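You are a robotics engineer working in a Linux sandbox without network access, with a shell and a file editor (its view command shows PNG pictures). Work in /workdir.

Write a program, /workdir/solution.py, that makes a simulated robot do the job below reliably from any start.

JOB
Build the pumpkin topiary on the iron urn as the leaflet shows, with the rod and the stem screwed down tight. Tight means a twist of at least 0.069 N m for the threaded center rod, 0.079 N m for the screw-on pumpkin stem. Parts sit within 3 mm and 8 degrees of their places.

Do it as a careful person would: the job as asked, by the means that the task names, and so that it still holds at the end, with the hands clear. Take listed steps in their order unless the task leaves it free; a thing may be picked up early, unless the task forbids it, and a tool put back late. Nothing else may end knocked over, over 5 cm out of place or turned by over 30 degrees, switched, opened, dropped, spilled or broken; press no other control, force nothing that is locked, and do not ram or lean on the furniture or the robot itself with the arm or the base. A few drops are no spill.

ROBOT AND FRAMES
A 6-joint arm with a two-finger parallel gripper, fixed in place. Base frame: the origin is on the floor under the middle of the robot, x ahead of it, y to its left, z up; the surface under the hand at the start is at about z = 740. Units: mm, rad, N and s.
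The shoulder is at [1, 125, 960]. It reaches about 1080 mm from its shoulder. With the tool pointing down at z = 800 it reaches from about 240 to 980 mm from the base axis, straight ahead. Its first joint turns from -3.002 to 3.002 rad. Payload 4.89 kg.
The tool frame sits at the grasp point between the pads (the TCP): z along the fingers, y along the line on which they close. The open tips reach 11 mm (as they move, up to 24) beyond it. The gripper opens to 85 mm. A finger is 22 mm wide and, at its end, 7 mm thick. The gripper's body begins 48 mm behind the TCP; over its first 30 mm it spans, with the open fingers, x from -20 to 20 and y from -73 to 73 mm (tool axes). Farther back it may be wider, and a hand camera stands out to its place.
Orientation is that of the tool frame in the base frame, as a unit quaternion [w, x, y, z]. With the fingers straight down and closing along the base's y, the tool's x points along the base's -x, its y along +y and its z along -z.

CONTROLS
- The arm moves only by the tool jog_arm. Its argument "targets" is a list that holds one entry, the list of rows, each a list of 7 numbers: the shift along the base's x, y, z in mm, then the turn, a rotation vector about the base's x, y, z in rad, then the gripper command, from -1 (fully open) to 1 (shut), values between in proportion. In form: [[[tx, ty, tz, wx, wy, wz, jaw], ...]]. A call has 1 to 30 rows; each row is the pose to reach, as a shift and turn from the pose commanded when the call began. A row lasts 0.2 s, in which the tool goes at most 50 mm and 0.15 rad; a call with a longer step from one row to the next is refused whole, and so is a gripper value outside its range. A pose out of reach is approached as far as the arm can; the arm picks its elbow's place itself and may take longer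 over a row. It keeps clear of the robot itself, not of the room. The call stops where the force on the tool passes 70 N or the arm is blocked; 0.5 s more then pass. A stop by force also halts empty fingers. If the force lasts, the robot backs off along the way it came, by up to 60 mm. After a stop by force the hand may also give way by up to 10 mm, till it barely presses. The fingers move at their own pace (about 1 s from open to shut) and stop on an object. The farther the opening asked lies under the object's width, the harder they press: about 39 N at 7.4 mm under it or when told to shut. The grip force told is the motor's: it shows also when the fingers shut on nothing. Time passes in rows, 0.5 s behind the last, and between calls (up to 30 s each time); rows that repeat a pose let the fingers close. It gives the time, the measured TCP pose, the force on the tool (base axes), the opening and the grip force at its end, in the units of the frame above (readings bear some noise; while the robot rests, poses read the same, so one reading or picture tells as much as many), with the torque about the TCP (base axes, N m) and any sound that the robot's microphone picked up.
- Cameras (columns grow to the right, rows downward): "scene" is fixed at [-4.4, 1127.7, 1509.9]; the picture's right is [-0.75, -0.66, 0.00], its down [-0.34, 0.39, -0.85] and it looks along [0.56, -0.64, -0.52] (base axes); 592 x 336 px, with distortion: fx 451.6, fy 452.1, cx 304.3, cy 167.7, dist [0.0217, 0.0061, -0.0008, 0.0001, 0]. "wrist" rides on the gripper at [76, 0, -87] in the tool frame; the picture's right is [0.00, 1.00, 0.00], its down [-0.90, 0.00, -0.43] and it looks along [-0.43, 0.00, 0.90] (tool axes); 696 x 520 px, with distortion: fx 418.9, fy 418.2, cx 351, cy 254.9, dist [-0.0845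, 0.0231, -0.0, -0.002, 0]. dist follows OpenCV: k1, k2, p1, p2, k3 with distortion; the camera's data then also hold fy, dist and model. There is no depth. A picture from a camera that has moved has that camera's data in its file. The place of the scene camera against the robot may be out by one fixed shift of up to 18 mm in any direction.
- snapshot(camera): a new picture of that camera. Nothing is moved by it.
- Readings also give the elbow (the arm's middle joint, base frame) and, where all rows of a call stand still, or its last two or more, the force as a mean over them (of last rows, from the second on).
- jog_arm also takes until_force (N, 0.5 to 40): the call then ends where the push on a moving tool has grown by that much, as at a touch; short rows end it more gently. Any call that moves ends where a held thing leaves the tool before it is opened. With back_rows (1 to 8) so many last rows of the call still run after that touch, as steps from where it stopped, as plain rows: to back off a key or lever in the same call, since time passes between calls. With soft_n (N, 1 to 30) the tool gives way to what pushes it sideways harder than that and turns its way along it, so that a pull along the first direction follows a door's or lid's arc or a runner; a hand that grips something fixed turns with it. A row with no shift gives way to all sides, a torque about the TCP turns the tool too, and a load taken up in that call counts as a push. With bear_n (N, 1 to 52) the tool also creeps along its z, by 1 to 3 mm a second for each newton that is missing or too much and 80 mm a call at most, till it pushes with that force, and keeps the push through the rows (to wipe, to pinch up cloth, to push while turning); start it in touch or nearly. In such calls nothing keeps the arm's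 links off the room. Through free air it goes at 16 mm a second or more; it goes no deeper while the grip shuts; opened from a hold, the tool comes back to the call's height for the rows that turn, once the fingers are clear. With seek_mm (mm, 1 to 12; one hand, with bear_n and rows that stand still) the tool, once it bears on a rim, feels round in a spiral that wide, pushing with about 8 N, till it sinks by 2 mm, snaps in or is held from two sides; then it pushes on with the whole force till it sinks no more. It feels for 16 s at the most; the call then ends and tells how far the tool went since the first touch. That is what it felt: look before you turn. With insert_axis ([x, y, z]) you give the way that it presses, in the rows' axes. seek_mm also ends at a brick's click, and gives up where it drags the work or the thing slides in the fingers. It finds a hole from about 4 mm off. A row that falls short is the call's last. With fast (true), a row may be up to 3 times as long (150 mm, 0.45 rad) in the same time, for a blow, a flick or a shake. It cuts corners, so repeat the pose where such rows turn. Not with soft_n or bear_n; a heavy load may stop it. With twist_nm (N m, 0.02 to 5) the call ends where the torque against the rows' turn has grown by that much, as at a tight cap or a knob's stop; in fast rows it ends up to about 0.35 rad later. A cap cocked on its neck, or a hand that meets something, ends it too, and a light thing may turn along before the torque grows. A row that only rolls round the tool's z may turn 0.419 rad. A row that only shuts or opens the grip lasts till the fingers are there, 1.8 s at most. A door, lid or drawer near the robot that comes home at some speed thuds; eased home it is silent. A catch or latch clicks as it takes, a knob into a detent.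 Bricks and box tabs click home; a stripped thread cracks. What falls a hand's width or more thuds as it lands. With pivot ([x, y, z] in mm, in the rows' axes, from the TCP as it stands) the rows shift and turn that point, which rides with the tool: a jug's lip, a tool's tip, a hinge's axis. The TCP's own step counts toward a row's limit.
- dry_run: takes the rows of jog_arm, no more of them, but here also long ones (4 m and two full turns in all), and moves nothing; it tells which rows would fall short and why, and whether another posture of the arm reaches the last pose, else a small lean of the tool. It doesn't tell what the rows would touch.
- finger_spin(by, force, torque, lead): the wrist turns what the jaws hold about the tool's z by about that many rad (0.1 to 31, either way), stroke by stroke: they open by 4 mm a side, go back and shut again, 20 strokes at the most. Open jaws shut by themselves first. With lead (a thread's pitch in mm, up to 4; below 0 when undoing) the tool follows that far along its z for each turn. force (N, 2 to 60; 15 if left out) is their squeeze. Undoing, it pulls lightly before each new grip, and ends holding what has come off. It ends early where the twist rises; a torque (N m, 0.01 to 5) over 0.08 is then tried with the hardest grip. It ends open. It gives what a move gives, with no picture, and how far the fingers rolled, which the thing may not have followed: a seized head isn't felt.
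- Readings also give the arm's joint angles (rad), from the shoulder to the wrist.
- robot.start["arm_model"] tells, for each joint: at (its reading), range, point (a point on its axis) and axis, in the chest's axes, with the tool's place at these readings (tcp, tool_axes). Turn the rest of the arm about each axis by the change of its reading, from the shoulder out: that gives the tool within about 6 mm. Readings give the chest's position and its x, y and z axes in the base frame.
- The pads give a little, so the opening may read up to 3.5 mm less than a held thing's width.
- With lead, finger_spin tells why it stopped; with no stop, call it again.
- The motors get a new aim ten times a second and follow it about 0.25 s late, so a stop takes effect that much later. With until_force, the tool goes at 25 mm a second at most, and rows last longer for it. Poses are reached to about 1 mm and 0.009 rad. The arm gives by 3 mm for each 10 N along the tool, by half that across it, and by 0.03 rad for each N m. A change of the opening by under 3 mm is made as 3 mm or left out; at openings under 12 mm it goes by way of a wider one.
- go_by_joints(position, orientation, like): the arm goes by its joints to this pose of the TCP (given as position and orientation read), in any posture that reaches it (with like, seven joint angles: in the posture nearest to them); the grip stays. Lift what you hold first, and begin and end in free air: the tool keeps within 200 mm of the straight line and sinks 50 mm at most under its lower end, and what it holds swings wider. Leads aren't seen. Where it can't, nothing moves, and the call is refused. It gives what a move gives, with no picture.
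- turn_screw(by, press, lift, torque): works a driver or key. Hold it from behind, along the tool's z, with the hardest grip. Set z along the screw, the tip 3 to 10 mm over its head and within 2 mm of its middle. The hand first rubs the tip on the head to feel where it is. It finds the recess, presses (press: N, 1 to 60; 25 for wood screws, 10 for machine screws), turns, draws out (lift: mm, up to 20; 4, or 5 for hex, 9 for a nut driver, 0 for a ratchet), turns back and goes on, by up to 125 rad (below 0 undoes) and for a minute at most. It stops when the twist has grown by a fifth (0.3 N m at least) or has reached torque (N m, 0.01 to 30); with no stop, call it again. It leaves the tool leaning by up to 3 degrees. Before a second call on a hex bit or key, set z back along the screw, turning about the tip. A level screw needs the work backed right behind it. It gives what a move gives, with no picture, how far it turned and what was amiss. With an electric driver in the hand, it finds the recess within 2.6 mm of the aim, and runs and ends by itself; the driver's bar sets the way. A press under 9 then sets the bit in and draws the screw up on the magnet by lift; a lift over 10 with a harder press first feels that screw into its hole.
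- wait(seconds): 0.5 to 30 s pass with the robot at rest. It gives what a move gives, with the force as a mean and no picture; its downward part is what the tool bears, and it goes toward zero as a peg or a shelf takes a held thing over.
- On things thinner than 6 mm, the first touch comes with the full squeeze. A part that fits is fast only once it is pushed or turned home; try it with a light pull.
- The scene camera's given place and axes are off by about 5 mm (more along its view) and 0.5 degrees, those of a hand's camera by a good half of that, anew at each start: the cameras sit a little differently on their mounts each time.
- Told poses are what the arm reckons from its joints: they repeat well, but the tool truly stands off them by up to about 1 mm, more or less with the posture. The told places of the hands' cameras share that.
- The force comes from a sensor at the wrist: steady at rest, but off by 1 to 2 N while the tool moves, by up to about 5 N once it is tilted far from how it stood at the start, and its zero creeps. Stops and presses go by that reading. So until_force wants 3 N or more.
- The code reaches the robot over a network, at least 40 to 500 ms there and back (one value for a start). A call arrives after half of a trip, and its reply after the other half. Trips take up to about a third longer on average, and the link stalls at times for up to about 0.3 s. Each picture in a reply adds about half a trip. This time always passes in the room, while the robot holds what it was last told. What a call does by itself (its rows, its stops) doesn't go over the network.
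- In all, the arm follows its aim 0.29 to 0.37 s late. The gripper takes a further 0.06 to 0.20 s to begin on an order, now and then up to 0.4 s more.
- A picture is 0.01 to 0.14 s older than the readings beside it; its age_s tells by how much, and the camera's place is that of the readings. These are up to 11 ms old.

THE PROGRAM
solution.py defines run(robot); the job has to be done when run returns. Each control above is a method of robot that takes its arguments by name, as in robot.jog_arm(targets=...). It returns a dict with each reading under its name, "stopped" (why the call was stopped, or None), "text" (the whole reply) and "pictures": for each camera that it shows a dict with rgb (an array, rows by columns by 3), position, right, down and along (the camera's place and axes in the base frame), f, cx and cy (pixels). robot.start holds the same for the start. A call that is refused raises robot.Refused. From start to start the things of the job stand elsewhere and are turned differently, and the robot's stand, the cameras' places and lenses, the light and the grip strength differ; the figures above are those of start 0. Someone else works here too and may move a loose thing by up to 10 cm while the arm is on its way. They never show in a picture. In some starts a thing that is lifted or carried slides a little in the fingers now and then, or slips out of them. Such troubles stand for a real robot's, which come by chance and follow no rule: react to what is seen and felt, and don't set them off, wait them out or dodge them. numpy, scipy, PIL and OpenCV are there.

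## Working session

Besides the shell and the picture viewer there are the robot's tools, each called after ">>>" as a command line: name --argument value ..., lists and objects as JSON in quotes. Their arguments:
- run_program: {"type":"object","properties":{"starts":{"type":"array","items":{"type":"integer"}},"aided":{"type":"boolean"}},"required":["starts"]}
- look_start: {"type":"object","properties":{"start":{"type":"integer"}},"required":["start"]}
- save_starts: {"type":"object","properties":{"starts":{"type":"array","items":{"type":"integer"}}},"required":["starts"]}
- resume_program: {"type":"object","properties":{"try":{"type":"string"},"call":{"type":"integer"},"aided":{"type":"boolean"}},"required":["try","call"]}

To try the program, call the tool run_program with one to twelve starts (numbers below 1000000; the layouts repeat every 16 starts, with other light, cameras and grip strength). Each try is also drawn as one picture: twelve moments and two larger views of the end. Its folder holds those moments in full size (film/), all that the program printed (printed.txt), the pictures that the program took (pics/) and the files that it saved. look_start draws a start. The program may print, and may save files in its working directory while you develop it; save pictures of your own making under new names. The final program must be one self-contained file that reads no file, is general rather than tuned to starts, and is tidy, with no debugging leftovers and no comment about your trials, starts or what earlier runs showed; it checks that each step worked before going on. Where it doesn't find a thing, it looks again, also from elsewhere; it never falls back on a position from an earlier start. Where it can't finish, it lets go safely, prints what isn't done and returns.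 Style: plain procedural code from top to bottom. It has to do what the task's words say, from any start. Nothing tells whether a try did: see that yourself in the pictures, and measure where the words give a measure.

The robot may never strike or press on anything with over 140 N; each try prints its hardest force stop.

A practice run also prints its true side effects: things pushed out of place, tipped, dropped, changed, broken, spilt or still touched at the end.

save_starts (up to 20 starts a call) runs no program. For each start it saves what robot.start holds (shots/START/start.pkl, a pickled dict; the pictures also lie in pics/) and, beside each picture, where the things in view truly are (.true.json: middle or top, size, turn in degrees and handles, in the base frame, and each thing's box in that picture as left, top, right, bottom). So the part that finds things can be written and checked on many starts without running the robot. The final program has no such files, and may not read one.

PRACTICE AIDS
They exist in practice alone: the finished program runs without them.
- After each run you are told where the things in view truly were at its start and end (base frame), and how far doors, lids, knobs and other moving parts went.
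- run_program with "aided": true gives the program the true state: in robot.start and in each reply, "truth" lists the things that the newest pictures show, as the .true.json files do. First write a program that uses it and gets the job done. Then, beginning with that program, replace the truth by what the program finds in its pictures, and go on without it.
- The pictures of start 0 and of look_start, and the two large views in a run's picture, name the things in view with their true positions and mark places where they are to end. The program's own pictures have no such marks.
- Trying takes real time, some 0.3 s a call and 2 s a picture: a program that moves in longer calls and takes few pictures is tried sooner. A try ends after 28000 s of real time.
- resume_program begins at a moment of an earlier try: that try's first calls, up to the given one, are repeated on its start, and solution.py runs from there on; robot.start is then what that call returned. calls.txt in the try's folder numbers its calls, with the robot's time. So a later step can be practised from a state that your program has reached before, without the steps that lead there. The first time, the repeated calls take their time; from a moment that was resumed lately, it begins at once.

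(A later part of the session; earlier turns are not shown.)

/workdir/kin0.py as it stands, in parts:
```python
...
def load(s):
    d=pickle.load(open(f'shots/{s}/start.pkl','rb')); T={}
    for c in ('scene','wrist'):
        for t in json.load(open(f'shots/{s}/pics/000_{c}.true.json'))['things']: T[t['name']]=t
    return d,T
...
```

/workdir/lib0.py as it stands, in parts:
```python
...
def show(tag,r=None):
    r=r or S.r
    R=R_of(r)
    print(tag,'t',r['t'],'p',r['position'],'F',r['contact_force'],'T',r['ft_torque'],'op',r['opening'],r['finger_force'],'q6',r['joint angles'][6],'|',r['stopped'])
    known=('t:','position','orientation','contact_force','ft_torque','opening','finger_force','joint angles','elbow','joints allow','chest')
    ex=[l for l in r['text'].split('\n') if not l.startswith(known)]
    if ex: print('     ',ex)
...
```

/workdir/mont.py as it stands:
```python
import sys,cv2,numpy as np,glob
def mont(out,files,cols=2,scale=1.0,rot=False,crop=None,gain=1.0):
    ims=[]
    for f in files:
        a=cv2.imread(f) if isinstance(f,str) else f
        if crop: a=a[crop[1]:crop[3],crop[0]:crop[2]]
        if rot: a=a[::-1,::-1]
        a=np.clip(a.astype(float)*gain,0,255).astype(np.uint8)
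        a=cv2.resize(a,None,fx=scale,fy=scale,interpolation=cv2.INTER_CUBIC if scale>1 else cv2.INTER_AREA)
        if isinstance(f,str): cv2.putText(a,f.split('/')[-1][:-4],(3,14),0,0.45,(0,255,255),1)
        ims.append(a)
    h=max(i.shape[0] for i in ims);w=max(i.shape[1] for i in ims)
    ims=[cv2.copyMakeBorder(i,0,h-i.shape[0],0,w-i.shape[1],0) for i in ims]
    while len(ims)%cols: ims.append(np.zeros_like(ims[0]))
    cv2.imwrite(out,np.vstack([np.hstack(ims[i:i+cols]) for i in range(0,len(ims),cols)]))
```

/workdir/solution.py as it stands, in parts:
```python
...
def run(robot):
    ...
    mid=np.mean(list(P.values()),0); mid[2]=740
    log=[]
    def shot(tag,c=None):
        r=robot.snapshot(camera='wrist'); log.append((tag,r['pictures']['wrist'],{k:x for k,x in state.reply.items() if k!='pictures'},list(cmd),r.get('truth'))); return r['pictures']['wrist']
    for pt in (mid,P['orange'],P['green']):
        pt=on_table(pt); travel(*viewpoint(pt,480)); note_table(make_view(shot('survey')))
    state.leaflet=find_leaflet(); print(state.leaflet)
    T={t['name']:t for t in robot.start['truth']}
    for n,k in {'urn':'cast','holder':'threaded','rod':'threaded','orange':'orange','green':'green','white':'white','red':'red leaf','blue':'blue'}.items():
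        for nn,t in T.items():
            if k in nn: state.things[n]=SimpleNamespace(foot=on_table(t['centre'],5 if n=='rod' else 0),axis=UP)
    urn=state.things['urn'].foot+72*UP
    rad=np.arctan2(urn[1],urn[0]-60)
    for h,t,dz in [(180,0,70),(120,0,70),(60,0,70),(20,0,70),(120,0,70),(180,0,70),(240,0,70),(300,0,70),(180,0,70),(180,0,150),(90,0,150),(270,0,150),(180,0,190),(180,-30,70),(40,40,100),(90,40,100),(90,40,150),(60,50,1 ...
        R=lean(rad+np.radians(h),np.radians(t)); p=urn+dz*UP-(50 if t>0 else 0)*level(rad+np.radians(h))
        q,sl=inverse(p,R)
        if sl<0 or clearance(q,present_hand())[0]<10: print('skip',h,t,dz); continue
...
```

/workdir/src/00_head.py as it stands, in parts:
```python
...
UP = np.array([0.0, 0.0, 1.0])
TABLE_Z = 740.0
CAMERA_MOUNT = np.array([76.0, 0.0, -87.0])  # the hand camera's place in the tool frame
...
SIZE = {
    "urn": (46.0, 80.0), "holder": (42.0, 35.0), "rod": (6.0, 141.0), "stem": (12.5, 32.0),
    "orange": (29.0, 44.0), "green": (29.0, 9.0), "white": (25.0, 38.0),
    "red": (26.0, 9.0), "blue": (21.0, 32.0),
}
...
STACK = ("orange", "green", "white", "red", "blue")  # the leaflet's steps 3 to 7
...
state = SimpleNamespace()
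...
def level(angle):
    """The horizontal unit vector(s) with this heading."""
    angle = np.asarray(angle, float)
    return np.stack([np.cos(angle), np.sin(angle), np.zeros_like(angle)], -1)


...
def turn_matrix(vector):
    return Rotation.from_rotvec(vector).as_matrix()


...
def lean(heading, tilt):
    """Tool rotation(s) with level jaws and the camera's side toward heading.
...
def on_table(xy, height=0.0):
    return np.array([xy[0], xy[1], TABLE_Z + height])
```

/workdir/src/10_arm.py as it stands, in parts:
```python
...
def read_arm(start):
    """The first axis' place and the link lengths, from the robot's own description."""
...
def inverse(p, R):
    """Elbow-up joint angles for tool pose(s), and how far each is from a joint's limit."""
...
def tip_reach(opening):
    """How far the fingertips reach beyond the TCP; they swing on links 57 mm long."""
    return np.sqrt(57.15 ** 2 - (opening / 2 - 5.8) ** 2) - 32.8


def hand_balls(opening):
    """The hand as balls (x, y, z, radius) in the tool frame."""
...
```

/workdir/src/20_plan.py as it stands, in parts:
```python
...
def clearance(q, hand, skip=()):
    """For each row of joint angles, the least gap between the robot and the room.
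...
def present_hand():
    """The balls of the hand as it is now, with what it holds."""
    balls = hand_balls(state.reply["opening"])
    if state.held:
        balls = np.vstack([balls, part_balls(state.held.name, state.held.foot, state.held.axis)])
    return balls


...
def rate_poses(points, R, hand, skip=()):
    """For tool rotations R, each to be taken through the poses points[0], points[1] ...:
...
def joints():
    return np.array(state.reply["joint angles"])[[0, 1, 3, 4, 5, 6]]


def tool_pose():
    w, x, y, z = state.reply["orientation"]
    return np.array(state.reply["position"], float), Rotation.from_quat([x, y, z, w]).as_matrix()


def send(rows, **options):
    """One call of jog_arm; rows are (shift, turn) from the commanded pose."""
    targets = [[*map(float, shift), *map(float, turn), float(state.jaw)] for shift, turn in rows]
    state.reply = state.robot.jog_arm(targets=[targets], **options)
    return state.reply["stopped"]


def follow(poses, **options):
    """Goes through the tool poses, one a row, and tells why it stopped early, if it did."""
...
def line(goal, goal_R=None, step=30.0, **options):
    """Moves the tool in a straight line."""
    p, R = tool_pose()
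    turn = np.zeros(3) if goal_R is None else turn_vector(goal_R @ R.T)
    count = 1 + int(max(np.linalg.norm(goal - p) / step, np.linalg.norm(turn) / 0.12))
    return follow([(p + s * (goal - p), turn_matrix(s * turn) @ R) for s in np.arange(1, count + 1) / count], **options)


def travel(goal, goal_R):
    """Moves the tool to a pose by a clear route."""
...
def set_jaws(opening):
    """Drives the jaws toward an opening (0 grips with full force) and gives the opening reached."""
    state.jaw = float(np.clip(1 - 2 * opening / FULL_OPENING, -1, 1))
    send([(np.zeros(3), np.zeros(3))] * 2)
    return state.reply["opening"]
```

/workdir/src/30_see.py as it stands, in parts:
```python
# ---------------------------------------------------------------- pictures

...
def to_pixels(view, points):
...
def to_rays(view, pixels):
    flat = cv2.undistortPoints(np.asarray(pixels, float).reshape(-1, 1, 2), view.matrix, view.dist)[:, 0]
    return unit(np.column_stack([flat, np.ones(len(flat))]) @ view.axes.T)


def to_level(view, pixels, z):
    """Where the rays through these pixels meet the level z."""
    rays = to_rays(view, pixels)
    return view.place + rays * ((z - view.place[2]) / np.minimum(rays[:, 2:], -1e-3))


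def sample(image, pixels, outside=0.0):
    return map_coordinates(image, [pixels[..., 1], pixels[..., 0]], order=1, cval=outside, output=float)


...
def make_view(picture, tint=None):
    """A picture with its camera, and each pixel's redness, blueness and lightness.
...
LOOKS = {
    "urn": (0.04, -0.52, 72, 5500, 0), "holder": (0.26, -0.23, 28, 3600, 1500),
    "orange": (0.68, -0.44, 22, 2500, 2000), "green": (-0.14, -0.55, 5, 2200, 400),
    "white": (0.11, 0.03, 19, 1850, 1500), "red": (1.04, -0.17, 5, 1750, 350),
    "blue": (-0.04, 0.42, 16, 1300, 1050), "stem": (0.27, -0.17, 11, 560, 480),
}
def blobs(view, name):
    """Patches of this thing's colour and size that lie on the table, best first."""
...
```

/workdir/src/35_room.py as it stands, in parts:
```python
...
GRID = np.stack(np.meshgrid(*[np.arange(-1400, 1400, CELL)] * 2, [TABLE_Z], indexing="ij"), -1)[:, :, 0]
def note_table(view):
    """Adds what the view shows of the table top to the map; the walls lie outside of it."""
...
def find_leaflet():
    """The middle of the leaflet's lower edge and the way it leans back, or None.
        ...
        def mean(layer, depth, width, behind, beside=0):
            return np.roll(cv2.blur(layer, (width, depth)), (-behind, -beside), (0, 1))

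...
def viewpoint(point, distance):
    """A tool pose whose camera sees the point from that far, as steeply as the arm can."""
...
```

```bash
cd /workdir; cat > t_cal.py <<'EOF'
import sys,pickle
exec(''.join(open(f'src/{n}.py').read() for n in ('00_head','10_arm','20_plan','30_see')))
from mont import mont
np.set_printoptions(precision=2,suppress=True,linewidth=200)
def moss_edge(view,centre,radius=42,reach=5.0):
    a=np.linspace(0,2*np.pi,120,endpoint=False); d=level(a); s=np.arange(-reach,reach+.01,0.2)
    P=centre+d[:,None]*(radius+s)[None,:,None]; px=to_pixels(view,P)
    sig=cv2.GaussianBlur(view.rgb[...,1]-view.rgb[...,2],(0,0),0.7)
    prof=sample(sig,px,np.nan); g=-(prof[:,4:]-prof[:,:-4]); ok=np.isfinite(prof).all(1); g=np.nan_to_num(g)
    k=g.argmax(1); w=np.maximum(g-0.5*g.max(1,keepdims=True),0)*(np.abs(np.arange(g.shape[1])-k[:,None])<8)
    ss=(w*s[2:-2]).sum(1)/np.maximum(w.sum(1),1e-6); ok&=g.max(1)>0.4*np.median(g.max(1))
    return to_pixels(view,centre+d*(radius+ss)[:,None])[ok]
for run,urn in (('012_start3',[511,432,812.]),('012_start0',[655,389,812.])):
    log=[l for l in pickle.load(open(f'runs/{run}/log.pkl','rb'))]; urn=np.array(urn)
    tint=make_view(log[0][1]).tint; V=[];ims=[]
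    for tag,pic,r,cmd,_ in log[3:]:
        v=make_view(pic,tint); c=urn.copy()
        for it in range(3):
            px=moss_edge(v,c,42,6 if it<2 else 3); P=to_level(v,px,812)
            f=least_squares(lambda x:np.hypot(P[:,0]-x[0],P[:,1]-x[1])-x[2],[c[0],c[1],42],loss='cauchy',f_scale=0.3); c[:2]=f.x[:2]
        keep=np.abs(f.fun)<0.8; state.reply=r
        V.append((v,to_rays(v,px[keep])@v.axes,tool_pose(),cmd))
        if run.endswith('3') and len(ims)<20:
            im=cv2.resize(pic['rgb'][:,:,::-1].copy(),None,fx=2,fy=2,interpolation=cv2.INTER_CUBIC); im=np.clip(im*1.6,0,255).astype(np.uint8)
            for u in px[keep][::3]: cv2.circle(im,tuple((u*2+.5).round().astype(int)),1,(0,0,255),-1)
            u=(to_pixels(v,c)*2).astype(int); ims.append(im[max(u[1]-230,0):u[1]+230,u[0]-230:u[0]+230])
    if ims: mont('v/a.png',[ims[i] for i in (0,13,14,17)],cols=4)
    M0=np.array([[0,1,0],[-0.9028,0,-0.43],[-0.43,0,0.9028]]).T
    for hyp in ('cam','tcp','cmd'):
        def base(v,tp,cmd):
            if hyp=='cam': return v.place,v.axes
            p,R=tp if hyp=='tcp' else cmd
            return p+R@CAMERA_MOUNT,R@M0
        def res(x,split=False):
            out=[]
            for v,rays,tp,cmd in V:
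                o,A=base(v,tp,cmd); o=o+A@x[:3]; d=rays@(A@turn_matrix(x[3:6]/100)).T
                P=o+d*((x[8]-o[2])/d[:,2:]); out.append(P if split else np.hypot(P[:,0]-x[6],P[:,1]-x[7])-x[9])
            return out if split else np.concatenate(out)
        f=least_squares(res,[0,0,0,0,0,0,*urn,42],loss='soft_l1',f_scale=0.3)
        C=np.array([least_squares(lambda x:np.hypot(P[:,0]-x[0],P[:,1]-x[1])-x[2],[*urn[:2],42]).x for P in res(f.x,True)])-[*f.x[6:8],f.x[9]]
        print(run,hyp,f.x,'rms',f.fun.std().round(3),'per view',C.std(0),np.abs(C).max(0))
        if hyp=='cam': print(C.T)
EOF
python3 t_cal.py
```

```text
012_start3 cam [  0.99   0.4   -4.11  -0.03   0.57  -0.26 509.71 430.37 811.17  40.76] rms 0.141 per view [0.11 0.14 0.04] [0.26 0.41 0.11]
[[ 0.03 -0.1  -0.07  0.05  0.03  0.01  0.08 -0.1  -0.01 -0.09  0.26 -0.03  0.02 -0.13 -0.16  0.26  0.07 -0.12  0.03  0.01]
 [-0.19  0.24  0.04 -0.07 -0.01 -0.15  0.03  0.03  0.1   0.06 -0.15  0.08 -0.18 -0.06 -0.01 -0.13  0.01  0.41 -0.03  0.05]
 [ 0.03  0.01  0.03  0.02  0.    0.02  0.03  0.05 -0.   -0.03 -0.02 -0.03 -0.02  0.11 -0.05 -0.05 -0.04 -0.05 -0.04  0.01]]
012_start3 tcp [  1.32   0.37  -4.25   0.12   0.43  -0.19 510.79 431.11 811.31  40.81] rms 0.154 per view [0.14 0.13 0.06] [0.27 0.22 0.17]
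012_start3 cmd [  0.22   0.18  -3.67   0.1    0.95   0.18 510.71 431.15 811.39  40.69] rms 0.384 per view [0.41 0.33 0.08] [1.21 0.65 0.22]
012_start0 cam [ -1.09  -0.84   0.01  -0.01   0.25   0.07 655.69 387.98 810.58  40.85] rms 0.151 per view [0.11 0.12 0.03] [0.19 0.19 0.09]
[[ 0.05 -0.11 -0.02  0.16  0.05  0.    0.03  0.13  0.05  0.19 -0.07 -0.18 -0.13  0.11  0.02  0.09 -0.19 -0.01 -0.15 -0.07]
 [ 0.02 -0.17 -0.19 -0.13  0.14  0.1  -0.14  0.   -0.15 -0.07  0.16  0.09 -0.03 -0.06  0.04  0.13  0.14 -0.13  0.14  0.09]
 [-0.01 -0.04  0.   -0.01 -0.03  0.01  0.06  0.03 -0.01 -0.01 -0.01  0.06 -0.02 -0.09 -0.02  0.03  0.04  0.02  0.03 -0.02]]
012_start0 tcp [ -1.1   -0.67  -0.26   0.22   0.23   0.16 655.08 388.58 810.76  40.91] rms 0.196 per view [0.15 0.19 0.02] [0.46 0.48 0.06]
012_start0 cmd [ -1.17  -1.13   0.85  -0.     0.28  -0.47 654.99 388.41 811.4   40.61] rms 0.386 per view [0.4  0.32 0.08] [1.08 0.73 0.17]
```

View /workdir/v/a.png

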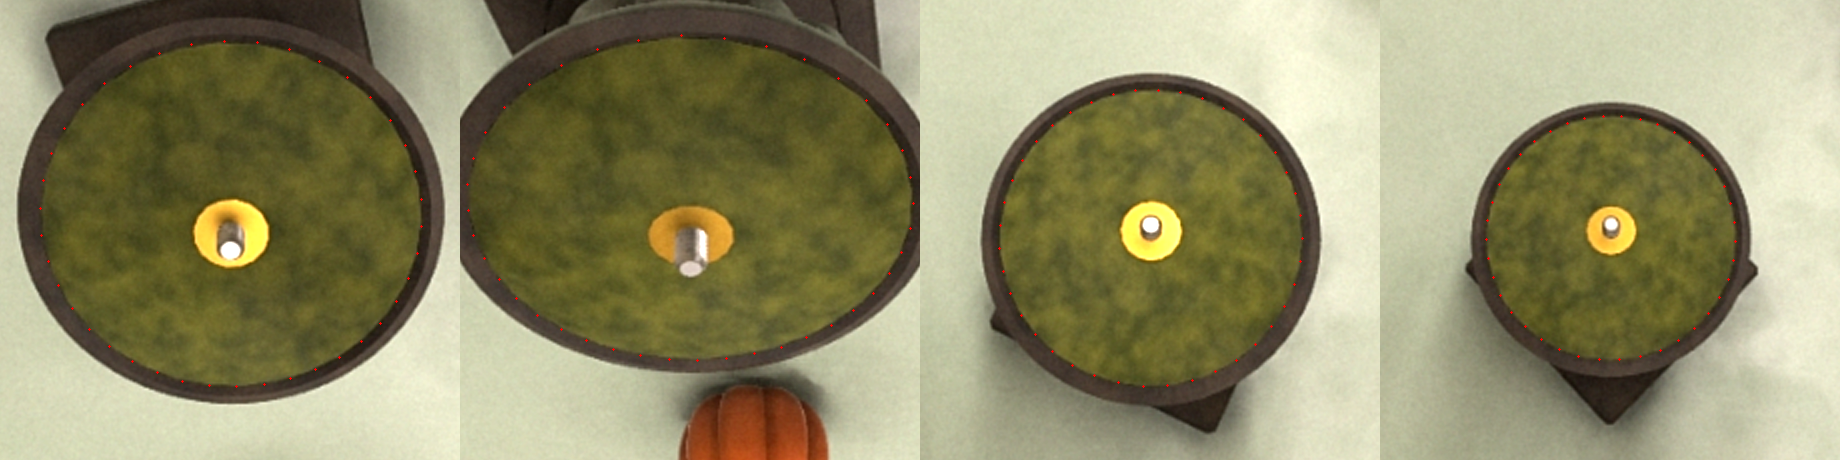

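```bash
cd /workdir; cat > x_aid.py <<'EOF'
import pickle
LOG=[]
KEY={'urn':'cast','holder':'holder','rod':'threaded','orange':'orange','green':'green','white':'white','red':'red leaf','blue':'blue','stem':'stem'}
def shot(tag):
    r=state.robot.snapshot(camera='wrist'); LOG.append((tag,r['pictures']['wrist'],{k:x for k,x in state.reply.items() if k!='pictures'},r.get('truth'))); return r
def tr(name):
    for cam in ('scene','wrist'):
        for t in state.robot.snapshot(camera=cam)['truth']:
            if KEY[name] in t['name']: return t
def sh(tag):
    r=state.reply; print(tag,'t',r['t'],r['position'],'F',r['contact_force'],'T',r['ft_torque'],'op',r['opening'],r['stopped'] and r['stopped'][:60])
HEADINGS=np.radians(np.arange(0,360,5))
def grip_place(R,contact,width):
    tip=tip_reach(width); p=contact-R[...,2]*(tip-13)
    lowest=p[...,2]+R[...,2,2]*tip-np.abs(R[...,2,0])*11
    return p+np.maximum(TABLE_Z+2-lowest,0)[...,None]*UP
def pick(name,R,p,width,rise=60):
    set_jaws(min(85.2,width+22))
    travel(p+rise*UP,R); shot(('hover',name))
    st=line(p,R,step=5,until_force=6); sh('down'); shot(('around',name))
    op=set_jaws(0); sh('grip'); shot(('gripped',name))
    th=state.things.pop(name); pp,RR=tool_pose()
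    state.held=SimpleNamespace(name=name,foot=RR.T@(th.foot-pp),axis=RR.T@th.axis)
    line(p+rise*UP,R); sh('lift'); shot(('lifted',name))
def choose(points,R,hand,skip,extra=0):
    gap,cost=rate_poses(points,R,hand,skip); sc=np.minimum(gap,25)-cost-extra; i=np.argmax(sc); print('choose gap',gap[i].round(1),'cost',cost[i].round(1),'n',(gap>6).sum())
    assert gap[i]>4
    return i
def screw(name,axis,turns):
    p0,R0=tool_pose(); total=0
    def about(a,dz):
        p,R=tool_pose(); n=1+int(abs(a)/0.135)
        return [(axis+turn_matrix(s*a*UP)@(p-axis)+s*dz*UP,turn_matrix(s*a*UP)@R) for s in np.arange(1,n+1)/n]
    for k in range(14):
        q0=joints()[5]; a=2.8-q0
        st=follow(about(-a,-a/2/np.pi),twist_nm=0.06); total+=joints()[5]-q0; sh(f'stroke {total:.2f}')
        if st:
            for j in range(16):
                send([(np.zeros(3),-0.04*UP)]); T=state.reply['ft_torque'][2]; print(T,end=' ')
                if T>=0.14 or joints()[5]>2.9: break
            t=tr(name); print(t)
            if T>=0.1: break
        w=state.reply['opening']; set_jaws(w+14); follow(about(joints()[5]+2.8,0)); set_jaws(0); sh('regrip')
        if k<2: print(tr(name))
    set_jaws(state.reply['opening']+20); sh('open'); shot(('screwed',name)); state.held=None
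def run(robot):
  try:
    state.robot=robot; state.reply=robot.start; state.arm=read_arm(robot.start); state.jaw=-1.0; state.held=None; state.things={}; state.leaflet=None
    state.table_map=np.zeros(GRID.shape[:2],bool); state.paper_map=state.table_map.copy()
    v=make_view(robot.start['pictures']['scene']); note_table(v)
    P={n:B[0].point for n in LOOKS for B in [blobs(v,n)] if B and n not in('white','stem')}
    mid=np.mean(list(P.values()),0); mid[2]=740; T={}
    for pt in (mid,P['orange'],P['green']):
        pt=on_table(pt); travel(*viewpoint(pt,480)); r=shot(('survey',)); note_table(make_view(r['pictures']['wrist'])); T.update({t['name']:t for t in r['truth']})
    state.leaflet=find_leaflet()
    for n,k in KEY.items():
        for nn,t in T.items():
            if k in nn: state.things[n]=SimpleNamespace(foot=on_table(t['centre'],5 if n=='rod' else 0),axis=UP)
    urn=state.things['urn'].foot+72*UP; rad=np.arctan2(urn[1],urn[0]-60)
    for h,t,dz in [(60,0,70),(180,0,70),(300,0,70),(180,0,150),(90,40,100),(-60,40,150)]:
        R=lean(rad+np.radians(h),np.radians(t)); p=urn+dz*UP-(50 if t>0 else 0)*level(rad+np.radians(h))
        q,sl=inverse(p,R)
        if sl<0 or clearance(q,present_hand())[0]<10: print('skip',h,t,dz); continue
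        travel(p,R); shot(('cal',))
    # rod
    R=lean(HEADINGS,0); p=np.tile(state.things['rod'].foot+115*UP,(72,1))
    i=choose([p,p+60*UP],R,hand_balls(34),('rod',)); pick('rod',R[i],p[i],12)
    R=lean(rad-0.17+np.pi+2.7,0); p=urn+(8+8)*UP-R@state.held.foot; travel(p,R); line(p,R); shot(('over','rod'))
    line(p-14*UP,R,step=1.5,until_force=4); sh('touch'); screw('rod',urn,6)
    state.things['rod']=SimpleNamespace(foot=urn.copy(),axis=UP); line(tool_pose()[0]+60*UP)
    z=urn.copy()
    for name in STACK:
        rr,hh=SIZE[name]; tilt=np.radians(50 if name=='orange' else 41); R=lean(HEADINGS,tilt)
        state.things[name].foot=on_table(tr(name)['centre'])
        p=grip_place(R,state.things[name].foot+hh/2*UP,2*rr)
        i=choose([p,p+60*UP],R,hand_balls(min(85,2*rr+22)),(name,)); pick(name,R[i],p[i],2*rr)
        seat=z-R@state.held.foot; top=urn+150*UP-R@state.held.foot; back=top-60*level(HEADINGS)
        i=choose([seat,top,back],R,hand_balls(2*rr+10),('rod','urn')+STACK[:STACK.index(name)]); R=R[i]
        travel(back[i],R); shot(('back',name)); line(top[i],R); line(top[i],R); shot(('over',name)); sh('over')
        line(top[i]-25*UP,R,step=3,until_force=5); sh('entered'); shot(('entered',name))
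        line(seat[i]-4*UP,R,step=5,until_force=5); sh('seated'); print('   dz',(tool_pose()[0]-seat[i]).round(1)); shot(('seated',name))
        set_jaws(2*rr+12); sh('open'); state.held=None; state.things[name]=SimpleNamespace(foot=z.copy(),axis=UP)
        line(top[i]+10*UP,R); shot(('placed',name)); print(tr(name),tr('urn')['centre']); z=z+hh*UP
  finally:
    pickle.dump(LOG,open('log.pkl','wb'))
EOF
cat src/00_head.py src/10_arm.py src/20_plan.py src/30_see.py src/35_room.py x_aid.py > solution.py
```

```text
(no output)
```

>>> run_program --starts '[4]' --aided true

```text
start 4: the program ran to its end; ended at 415 s after 221 calls; force stops 0; side effects: none; picture: runs/013_start4/film.png
truly, at the start (base frame, mm): cast iron urn middle [524.0, 262.0, 780.0], turned -111.0 degrees; large orange stacking pumpkin middle [633.0, 563.0, 762.0], turned 40.0 degrees; green leaf collar middle [674.0, -2.0, 744.0], turned 133.0 degrees; medium white stacking pumpkin middle [757.0, 286.0, 759.0], turned -68.0 degrees; red leaf collar middle [675.0, 316.0, 744.0], turned 108.0 degrees; small blue stacking pumpkin middle [611.0, 464.0, 756.0], turned -52.0 degrees; threaded center rod middle [752.0, 132.0, 815.0], turned -110.0 degrees; screw-on pumpkin stem middle [605.0, 111.0, 750.0], turned 89.0 degrees
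truly, at the end (base frame, mm): cast iron urn middle [524.0, 262.0, 780.0], turned -111.0 degrees; large orange stacking pumpkin middle [525.0, 262.0, 834.0], turned -16.0 degrees; green leaf collar middle [525.0, 262.0, 860.0], turned 18.0 degrees; medium white stacking pumpkin middle [524.0, 262.0, 884.0], turned -22.0 degrees; red leaf collar middle [524.0, 262.0, 907.0], turned 138.0 degrees; small blue stacking pumpkin middle [524.0, 262.0, 928.0], turned -12.0 degrees; threaded center rod middle [524.0, 262.0, 882.0], turned -50.0 degrees; rod holder middle [752.0, 132.0, 757.0], turned -110.0 degrees; topiary leaflet middle [942.0, 216.0, 873.0], turned -86.0 degrees
F [-1.0, -0.7, -1.6] T [0.2, -0.02, -0.04] op 50.0 None
entered t 346.8 [529.1, 259.5, 964.1] F [-0.7, -0.7, -0.4] T [0.19, -0.07, -0.03] op 50.0 None
seated t 351.3 [529.1, 260.1, 890.6] F [-0.5, -0.6, -0.3] T [0.19, -0.01, -0.02] op 50.0 stopped in row 17: the force on the tool changed by as much 
   dz [ 0.4  0.7 -0.4]
open t 353.1 [529.1, 260.1, 890.6] F [-1.0, -0.9, -1.3] T [0.23, 0.01, -0.04] op 62.5 None
{'name': 'medium white stacking pumpkin', 'centre': [524.0, 262.0, 884.0], 'size': [50.0, 50.0, 38.0], 'yaw': -22.0, 'tilt': 0, 'foot_top_z': [865.0, 903.0]} [524.0, 262.0, 780.0]
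choose gap 43.5 cost 1.1 n 49
down t 365.2 [678.4, 311.6, 765.2] F [-1.1, -0.7, -1.2] T [0.24, -0.03, -0.04] op 74.4 None
grip t 367.6 [678.4, 311.5, 765.5] F [-0.9, -0.8, -1.0] T [0.24, -0.01, -0.02] op 51.4 None
lift t 369.4 [676.8, 312.1, 824.7] F [-1.1, -0.3, -1.9] T [0.23, -0.01, -0.03] op 51.4 None
choose gap 177.6 cost 0.9 n 67
over t 375.1 [528.8, 259.8, 988.0] F [-0.3, -1.1, -1.4] T [0.26, 0.1, -0.06] op 51.4 None
entered t 378.2 [529.9, 259.7, 962.0] F [-1.1, -0.7, -0.5] T [0.17, -0.05, -0.04] op 51.4 None
seated t 381.2 [529.3, 259.1, 928.3] F [-0.9, 0.2, 0.0] T [0.13, 0.04, 0.02] op 51.4 stopped in row 9: the force on the tool changed by as much a
   dz [ 0.2 -0.6 -0.2]
open t 383.2 [529.3, 259.1, 928.3] F [-0.5, -0.3, -1.1] T [0.15, 0.06, 0.03] op 64.0 None
{'name': 'red leaf collar', 'centre': [524.0, 262.0, 907.0], 'size': [52.0, 52.0, 9.0], 'yaw': 138.0, 'tilt': 0, 'foot_top_z': [903.0, 912.0]} [524.0, 262.0, 780.0]
choose gap 44.8 cost 1.3 n 46
down t 394.9 [615.0, 459.3, 765.8] F [-0.9, -0.2, -0.9] T [0.16, -0.02, 0.01] op 64.0 None
grip t 397.1 [615.1, 459.2, 766.0] F [-1.1, -0.4, -0.7] T [0.18, -0.06, -0.03] op 42.5 None
lift t 399.1 [615.3, 459.4, 825.8] F [-1.2, -0.1, -2.0] T [0.2, -0.01, -0.02] op 42.5 None
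choose gap 185.8 cost 1.2 n 67
over t 405.0 [530.9, 260.7, 988.1] F [-1.2, -0.4, -1.2] T [0.14, -0.04, 0.0] op 42.5 None
entered t 408.1 [530.3, 261.2, 963.2] F [0.2, -0.2, -0.3] T [0.11, -0.07, 0.0] op 42.5 None
seated t 410.7 [530.2, 261.1, 937.8] F [-0.6, -0.5, 0.3] T [0.17, -0.06, -0.02] op 42.5 stopped in row 7: the force on the tool changed by as much a
   dz [-0.1  0.1 -0.2]
open t 412.5 [530.2, 261.1, 937.8] F [-0.9, -0.9, -0.6] T [0.19, -0.03, -0.04] op 53.6 None
{'name': 'small blue stacking pumpkin', 'centre': [524.0, 262.0, 928.0], 'size': [42.0, 42.0, 32.0], 'yaw': -12.0, 'tilt': 0, 'foot_top_z': [912.0, 944.0]} [524.0, 262.0, 780.0]
```

```bash
cd /workdir; cut -c1-220 $(ls -d runs/*start4 | tail -1)/printed.txt | head -70
```

```text
choose gap 61.3 cost 2.5 n 67
down t 59.4 [752.4, 132.2, 860.5] F [-0.6, 0.2, -0.3] T [-0.02, -0.09, 0.01] op 34.0 None
grip t 61.5 [752.5, 132.2, 860.4] F [-0.5, 0.4, -0.4] T [-0.06, -0.08, 0.01] op 11.8 None
lift t 63.3 [751.5, 131.8, 920.2] F [-0.6, 0.3, -1.4] T [-0.06, -0.07, 0.0] op 11.8 None
touch t 71.0 [524.4, 262.5, 933.3] F [-0.8, 0.8, -0.2] T [-0.05, -0.03, 0.02] op 11.8 stopped in row 9: the force on the tool changed by as much a
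stroke 5.58 t 82.7 [524.5, 262.8, 932.7] F [-0.7, 0.6, -0.8] T [-0.09, -0.08, 0.02] op 11.8 None
regrip t 97.5 [524.8, 262.4, 932.6] F [-0.2, 3.0, -0.7] T [0.01, -0.06, 0.01] op 11.5 None
{'name': 'threaded center rod', 'centre': [524.0, 262.0, 888.0], 'size': [12.0, 12.0, 141.0], 'yaw': -16.0, 'tilt': 0, 'foot_top_z': [817.0, 958.0]}
stroke 11.17 t 109.8 [524.6, 262.9, 931.9] F [0.3, 4.0, -0.6] T [-0.08, -0.11, 0.02] op 11.5 None
regrip t 124.7 [525.1, 262.5, 932.2] F [-0.2, 1.5, -0.5] T [-0.03, -0.04, 0.0] op 11.8 None
{'name': 'threaded center rod', 'centre': [524.0, 262.0, 887.0], 'size': [12.0, 12.0, 141.0], 'yaw': 23.0, 'tilt': 0, 'foot_top_z': [816.0, 957.0]}
stroke 16.78 t 137.1 [524.7, 263.2, 931.3] F [2.4, 2.0, -0.4] T [-0.04, -0.04, 0.03] op 11.8 None
regrip t 151.9 [524.5, 262.6, 931.8] F [-0.5, 0.9, -0.5] T [-0.07, -0.07, 0.0] op 11.8 None
stroke 22.39 t 163.6 [524.0, 263.1, 930.5] F [0.0, 0.2, -0.6] T [-0.05, -0.04, 0.02] op 11.8 None
regrip t 178.4 [524.8, 262.8, 930.9] F [-0.7, -0.7, -0.7] T [-0.06, -0.09, 0.01] op 11.8 None
stroke 27.99 t 190.0 [524.6, 263.0, 929.9] F [0.0, 0.4, -0.5] T [-0.07, -0.05, 0.01] op 11.8 None
regrip t 204.8 [524.7, 262.7, 929.9] F [-0.4, -1.4, -0.5] T [-0.1, -0.01, 0.02] op 11.5 None
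stroke 33.60 t 216.1 [524.7, 263.1, 929.0] F [0.8, -1.7, -0.6] T [-0.11, -0.08, 0.02] op 11.5 None
regrip t 230.7 [524.9, 262.7, 928.8] F [-1.0, -2.0, -0.8] T [-0.12, -0.08, 0.0] op 11.8 None
stroke 37.51 t 238.9 [523.2, 263.5, 928.2] F [-0.7, 0.9, -0.7] T [-0.07, -0.09, -0.09] op 11.8 stopped in row 15: the torque grew by the amount asked; the 
0.13 0.13 0.13 0.14 {'name': 'threaded center rod', 'centre': [524.0, 262.0, 882.0], 'size': [12.0, 12.0, 141.0], 'yaw': -50.0, 'tilt': 0, 'foot_top_z': [812.0, 953.0]}
open t 245.3 [523.3, 263.8, 928.2] F [-0.4, 0.4, -0.7] T [-0.07, -0.06, 0.01] op 31.4 None
choose gap 27.0 cost 3.2 n 30
down t 262.3 [628.4, 565.0, 765.6] F [1.0, 1.5, -0.8] T [-0.17, 0.03, -0.24] op 80.3 None
grip t 264.4 [628.2, 565.0, 765.9] F [0.7, 1.4, -0.4] T [-0.14, 0.06, -0.22] op 57.4 None
lift t 266.4 [628.5, 564.6, 826.4] F [1.0, 1.4, -2.2] T [-0.16, -0.02, -0.24] op 57.4 None
choose gap 37.2 cost 1.9 n 67
over t 272.9 [522.3, 266.7, 988.0] F [1.0, 0.5, -1.6] T [-0.08, 0.09, -0.22] op 57.4 None
entered t 276.1 [523.1, 267.4, 963.0] F [1.1, 0.6, -0.8] T [-0.01, 0.12, -0.23] op 57.4 None
seated t 283.5 [523.5, 267.2, 837.7] F [1.5, 0.4, 0.4] T [-0.02, 0.09, -0.22] op 57.4 stopped in row 11: the force on the tool changed by as much 
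   dz [ 0.7  0.1 -0.2]
open t 285.4 [523.5, 267.2, 837.7] F [1.1, 0.2, -0.1] T [0.01, 0.11, -0.22] op 69.6 None
{'name': 'large orange stacking pumpkin', 'centre': [525.0, 262.0, 834.0], 'size': [58.0, 58.0, 44.0], 'yaw': -16.0, 'tilt': 0, 'foot_top_z': [812.0, 856.0]} [524.0, 262.0, 780.0]
choose gap 28.4 cost 1.8 n 68
down t 298.1 [674.6, 2.0, 764.1] F [0.7, 0.0, 0.3] T [0.08, 0.08, -0.13] op 79.5 None
grip t 300.2 [674.6, 2.0, 764.3] F [0.4, 0.2, 0.3] T [0.05, 0.07, -0.12] op 58.1 None
lift t 302.0 [674.0, 2.7, 823.9] F [0.5, 0.2, -0.7] T [-0.03, 0.06, -0.12] op 58.1 None
choose gap 139.7 cost 1.8 n 67
over t 310.8 [527.4, 259.5, 986.0] F [-0.7, -0.4, -1.4] T [0.18, 0.05, 0.01] op 58.1 None
entered t 313.9 [527.6, 259.9, 961.7] F [-1.1, -0.2, -1.2] T [0.18, 0.0, -0.01] op 58.1 None
seated t 319.7 [527.7, 260.4, 880.2] F [-0.8, -0.5, 0.1] T [0.18, -0.03, -0.02] op 58.1 stopped in row 3: the force on the tool changed by as much a
   dz [ 0.2  0.7 -0.1]
open t 321.7 [527.6, 260.4, 880.2] F [-0.8, -0.3, -0.6] T [0.13, -0.02, 0.01] op 70.3 None
{'name': 'green leaf collar', 'centre': [525.0, 262.0, 860.0], 'size': [58.0, 58.0, 9.0], 'yaw': 18.0, 'tilt': 0, 'foot_top_z': [856.0, 865.0]} [524.0, 262.0, 780.0]
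choose gap 25.5 cost 1.4 n 38
down t 333.5 [758.4, 281.2, 765.8] F [-1.0, 0.0, -1.4] T [0.19, -0.04, -0.01] op 70.3 None
grip t 335.7 [758.5, 281.0, 766.0] F [-1.8, 0.1, 1.4] T [0.19, -0.04, -0.04] op 50.0 None
lift t 337.5 [758.4, 281.1, 824.1] F [-0.8, 0.0, -2.7] T [0.25, 0.01, 0.0] op 50.0 None
choose gap 148.1 cost 1.1 n 67
over t 343.6 [528.5, 259.2, 987.2] F [-1.0, -0.7, -1.6] T [0.2, -0.02, -0.04] op 50.0 None
entered t 346.8 [529.1, 259.5, 964.1] F [-0.7, -0.7, -0.4] T [0.19, -0.07, -0.03] op 50.0 None
seated t 351.3 [529.1, 260.1, 890.6] F [-0.5, -0.6, -0.3] T [0.19, -0.01, -0.02] op 50.0 stopped in row 17: the force on the tool changed by as much 
   dz [ 0.4  0.7 -0.4]
open t 353.1 [529.1, 260.1, 890.6] F [-1.0, -0.9, -1.3] T [0.23, 0.01, -0.04] op 62.5 None
{'name': 'medium white stacking pumpkin', 'centre': [524.0, 262.0, 884.0], 'size': [50.0, 50.0, 38.0], 'yaw': -22.0, 'tilt': 0, 'foot_top_z': [865.0, 903.0]} [524.0, 262.0, 780.0]
choose gap 43.5 cost 1.1 n 49
down t 365.2 [678.4, 311.6, 765.2] F [-1.1, -0.7, -1.2] T [0.24, -0.03, -0.04] op 74.4 None
grip t 367.6 [678.4, 311.5, 765.5] F [-0.9, -0.8, -1.0] T [0.24, -0.01, -0.02] op 51.4 None
lift t 369.4 [676.8, 312.1, 824.7] F [-1.1, -0.3, -1.9] T [0.23, -0.01, -0.03] op 51.4 None
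choose gap 177.6 cost 0.9 n 67
over t 375.1 [528.8, 259.8, 988.0] F [-0.3, -1.1, -1.4] T [0.26, 0.1, -0.06] op 51.4 None
entered t 378.2 [529.9, 259.7, 962.0] F [-1.1, -0.7, -0.5] T [0.17, -0.05, -0.04] op 51.4 None
seated t 381.2 [529.3, 259.1, 928.3] F [-0.9, 0.2, 0.0] T [0.13, 0.04, 0.02] op 51.4 stopped in row 9: the force on the tool changed by as much a
   dz [ 0.2 -0.6 -0.2]
open t 383.2 [529.3, 259.1, 928.3] F [-0.5, -0.3, -1.1] T [0.15, 0.06, 0.03] op 64.0 None
{'name': 'red leaf collar', 'centre': [524.0, 262.0, 907.0], 'size': [52.0, 52.0, 9.0], 'yaw': 138.0, 'tilt': 0, 'foot_top_z': [903.0, 912.0]} [524.0, 262.0, 780.0]
choose gap 44.8 cost 1.3 n 46
down t 394.9 [615.0, 459.3, 765.8] F [-0.9, -0.2, -0.9] T [0.16, -0.02, 0.01] op 64.0 None
grip t 397.1 [615.1, 459.2, 766.0] F [-1.1, -0.4, -0.7] T [0.18, -0.06, -0.03] op 42.5 None
lift t 399.1 [615.3, 459.4, 825.8] F [-1.2, -0.1, -2.0] T [0.2, -0.01, -0.02] op 42.5 None
```

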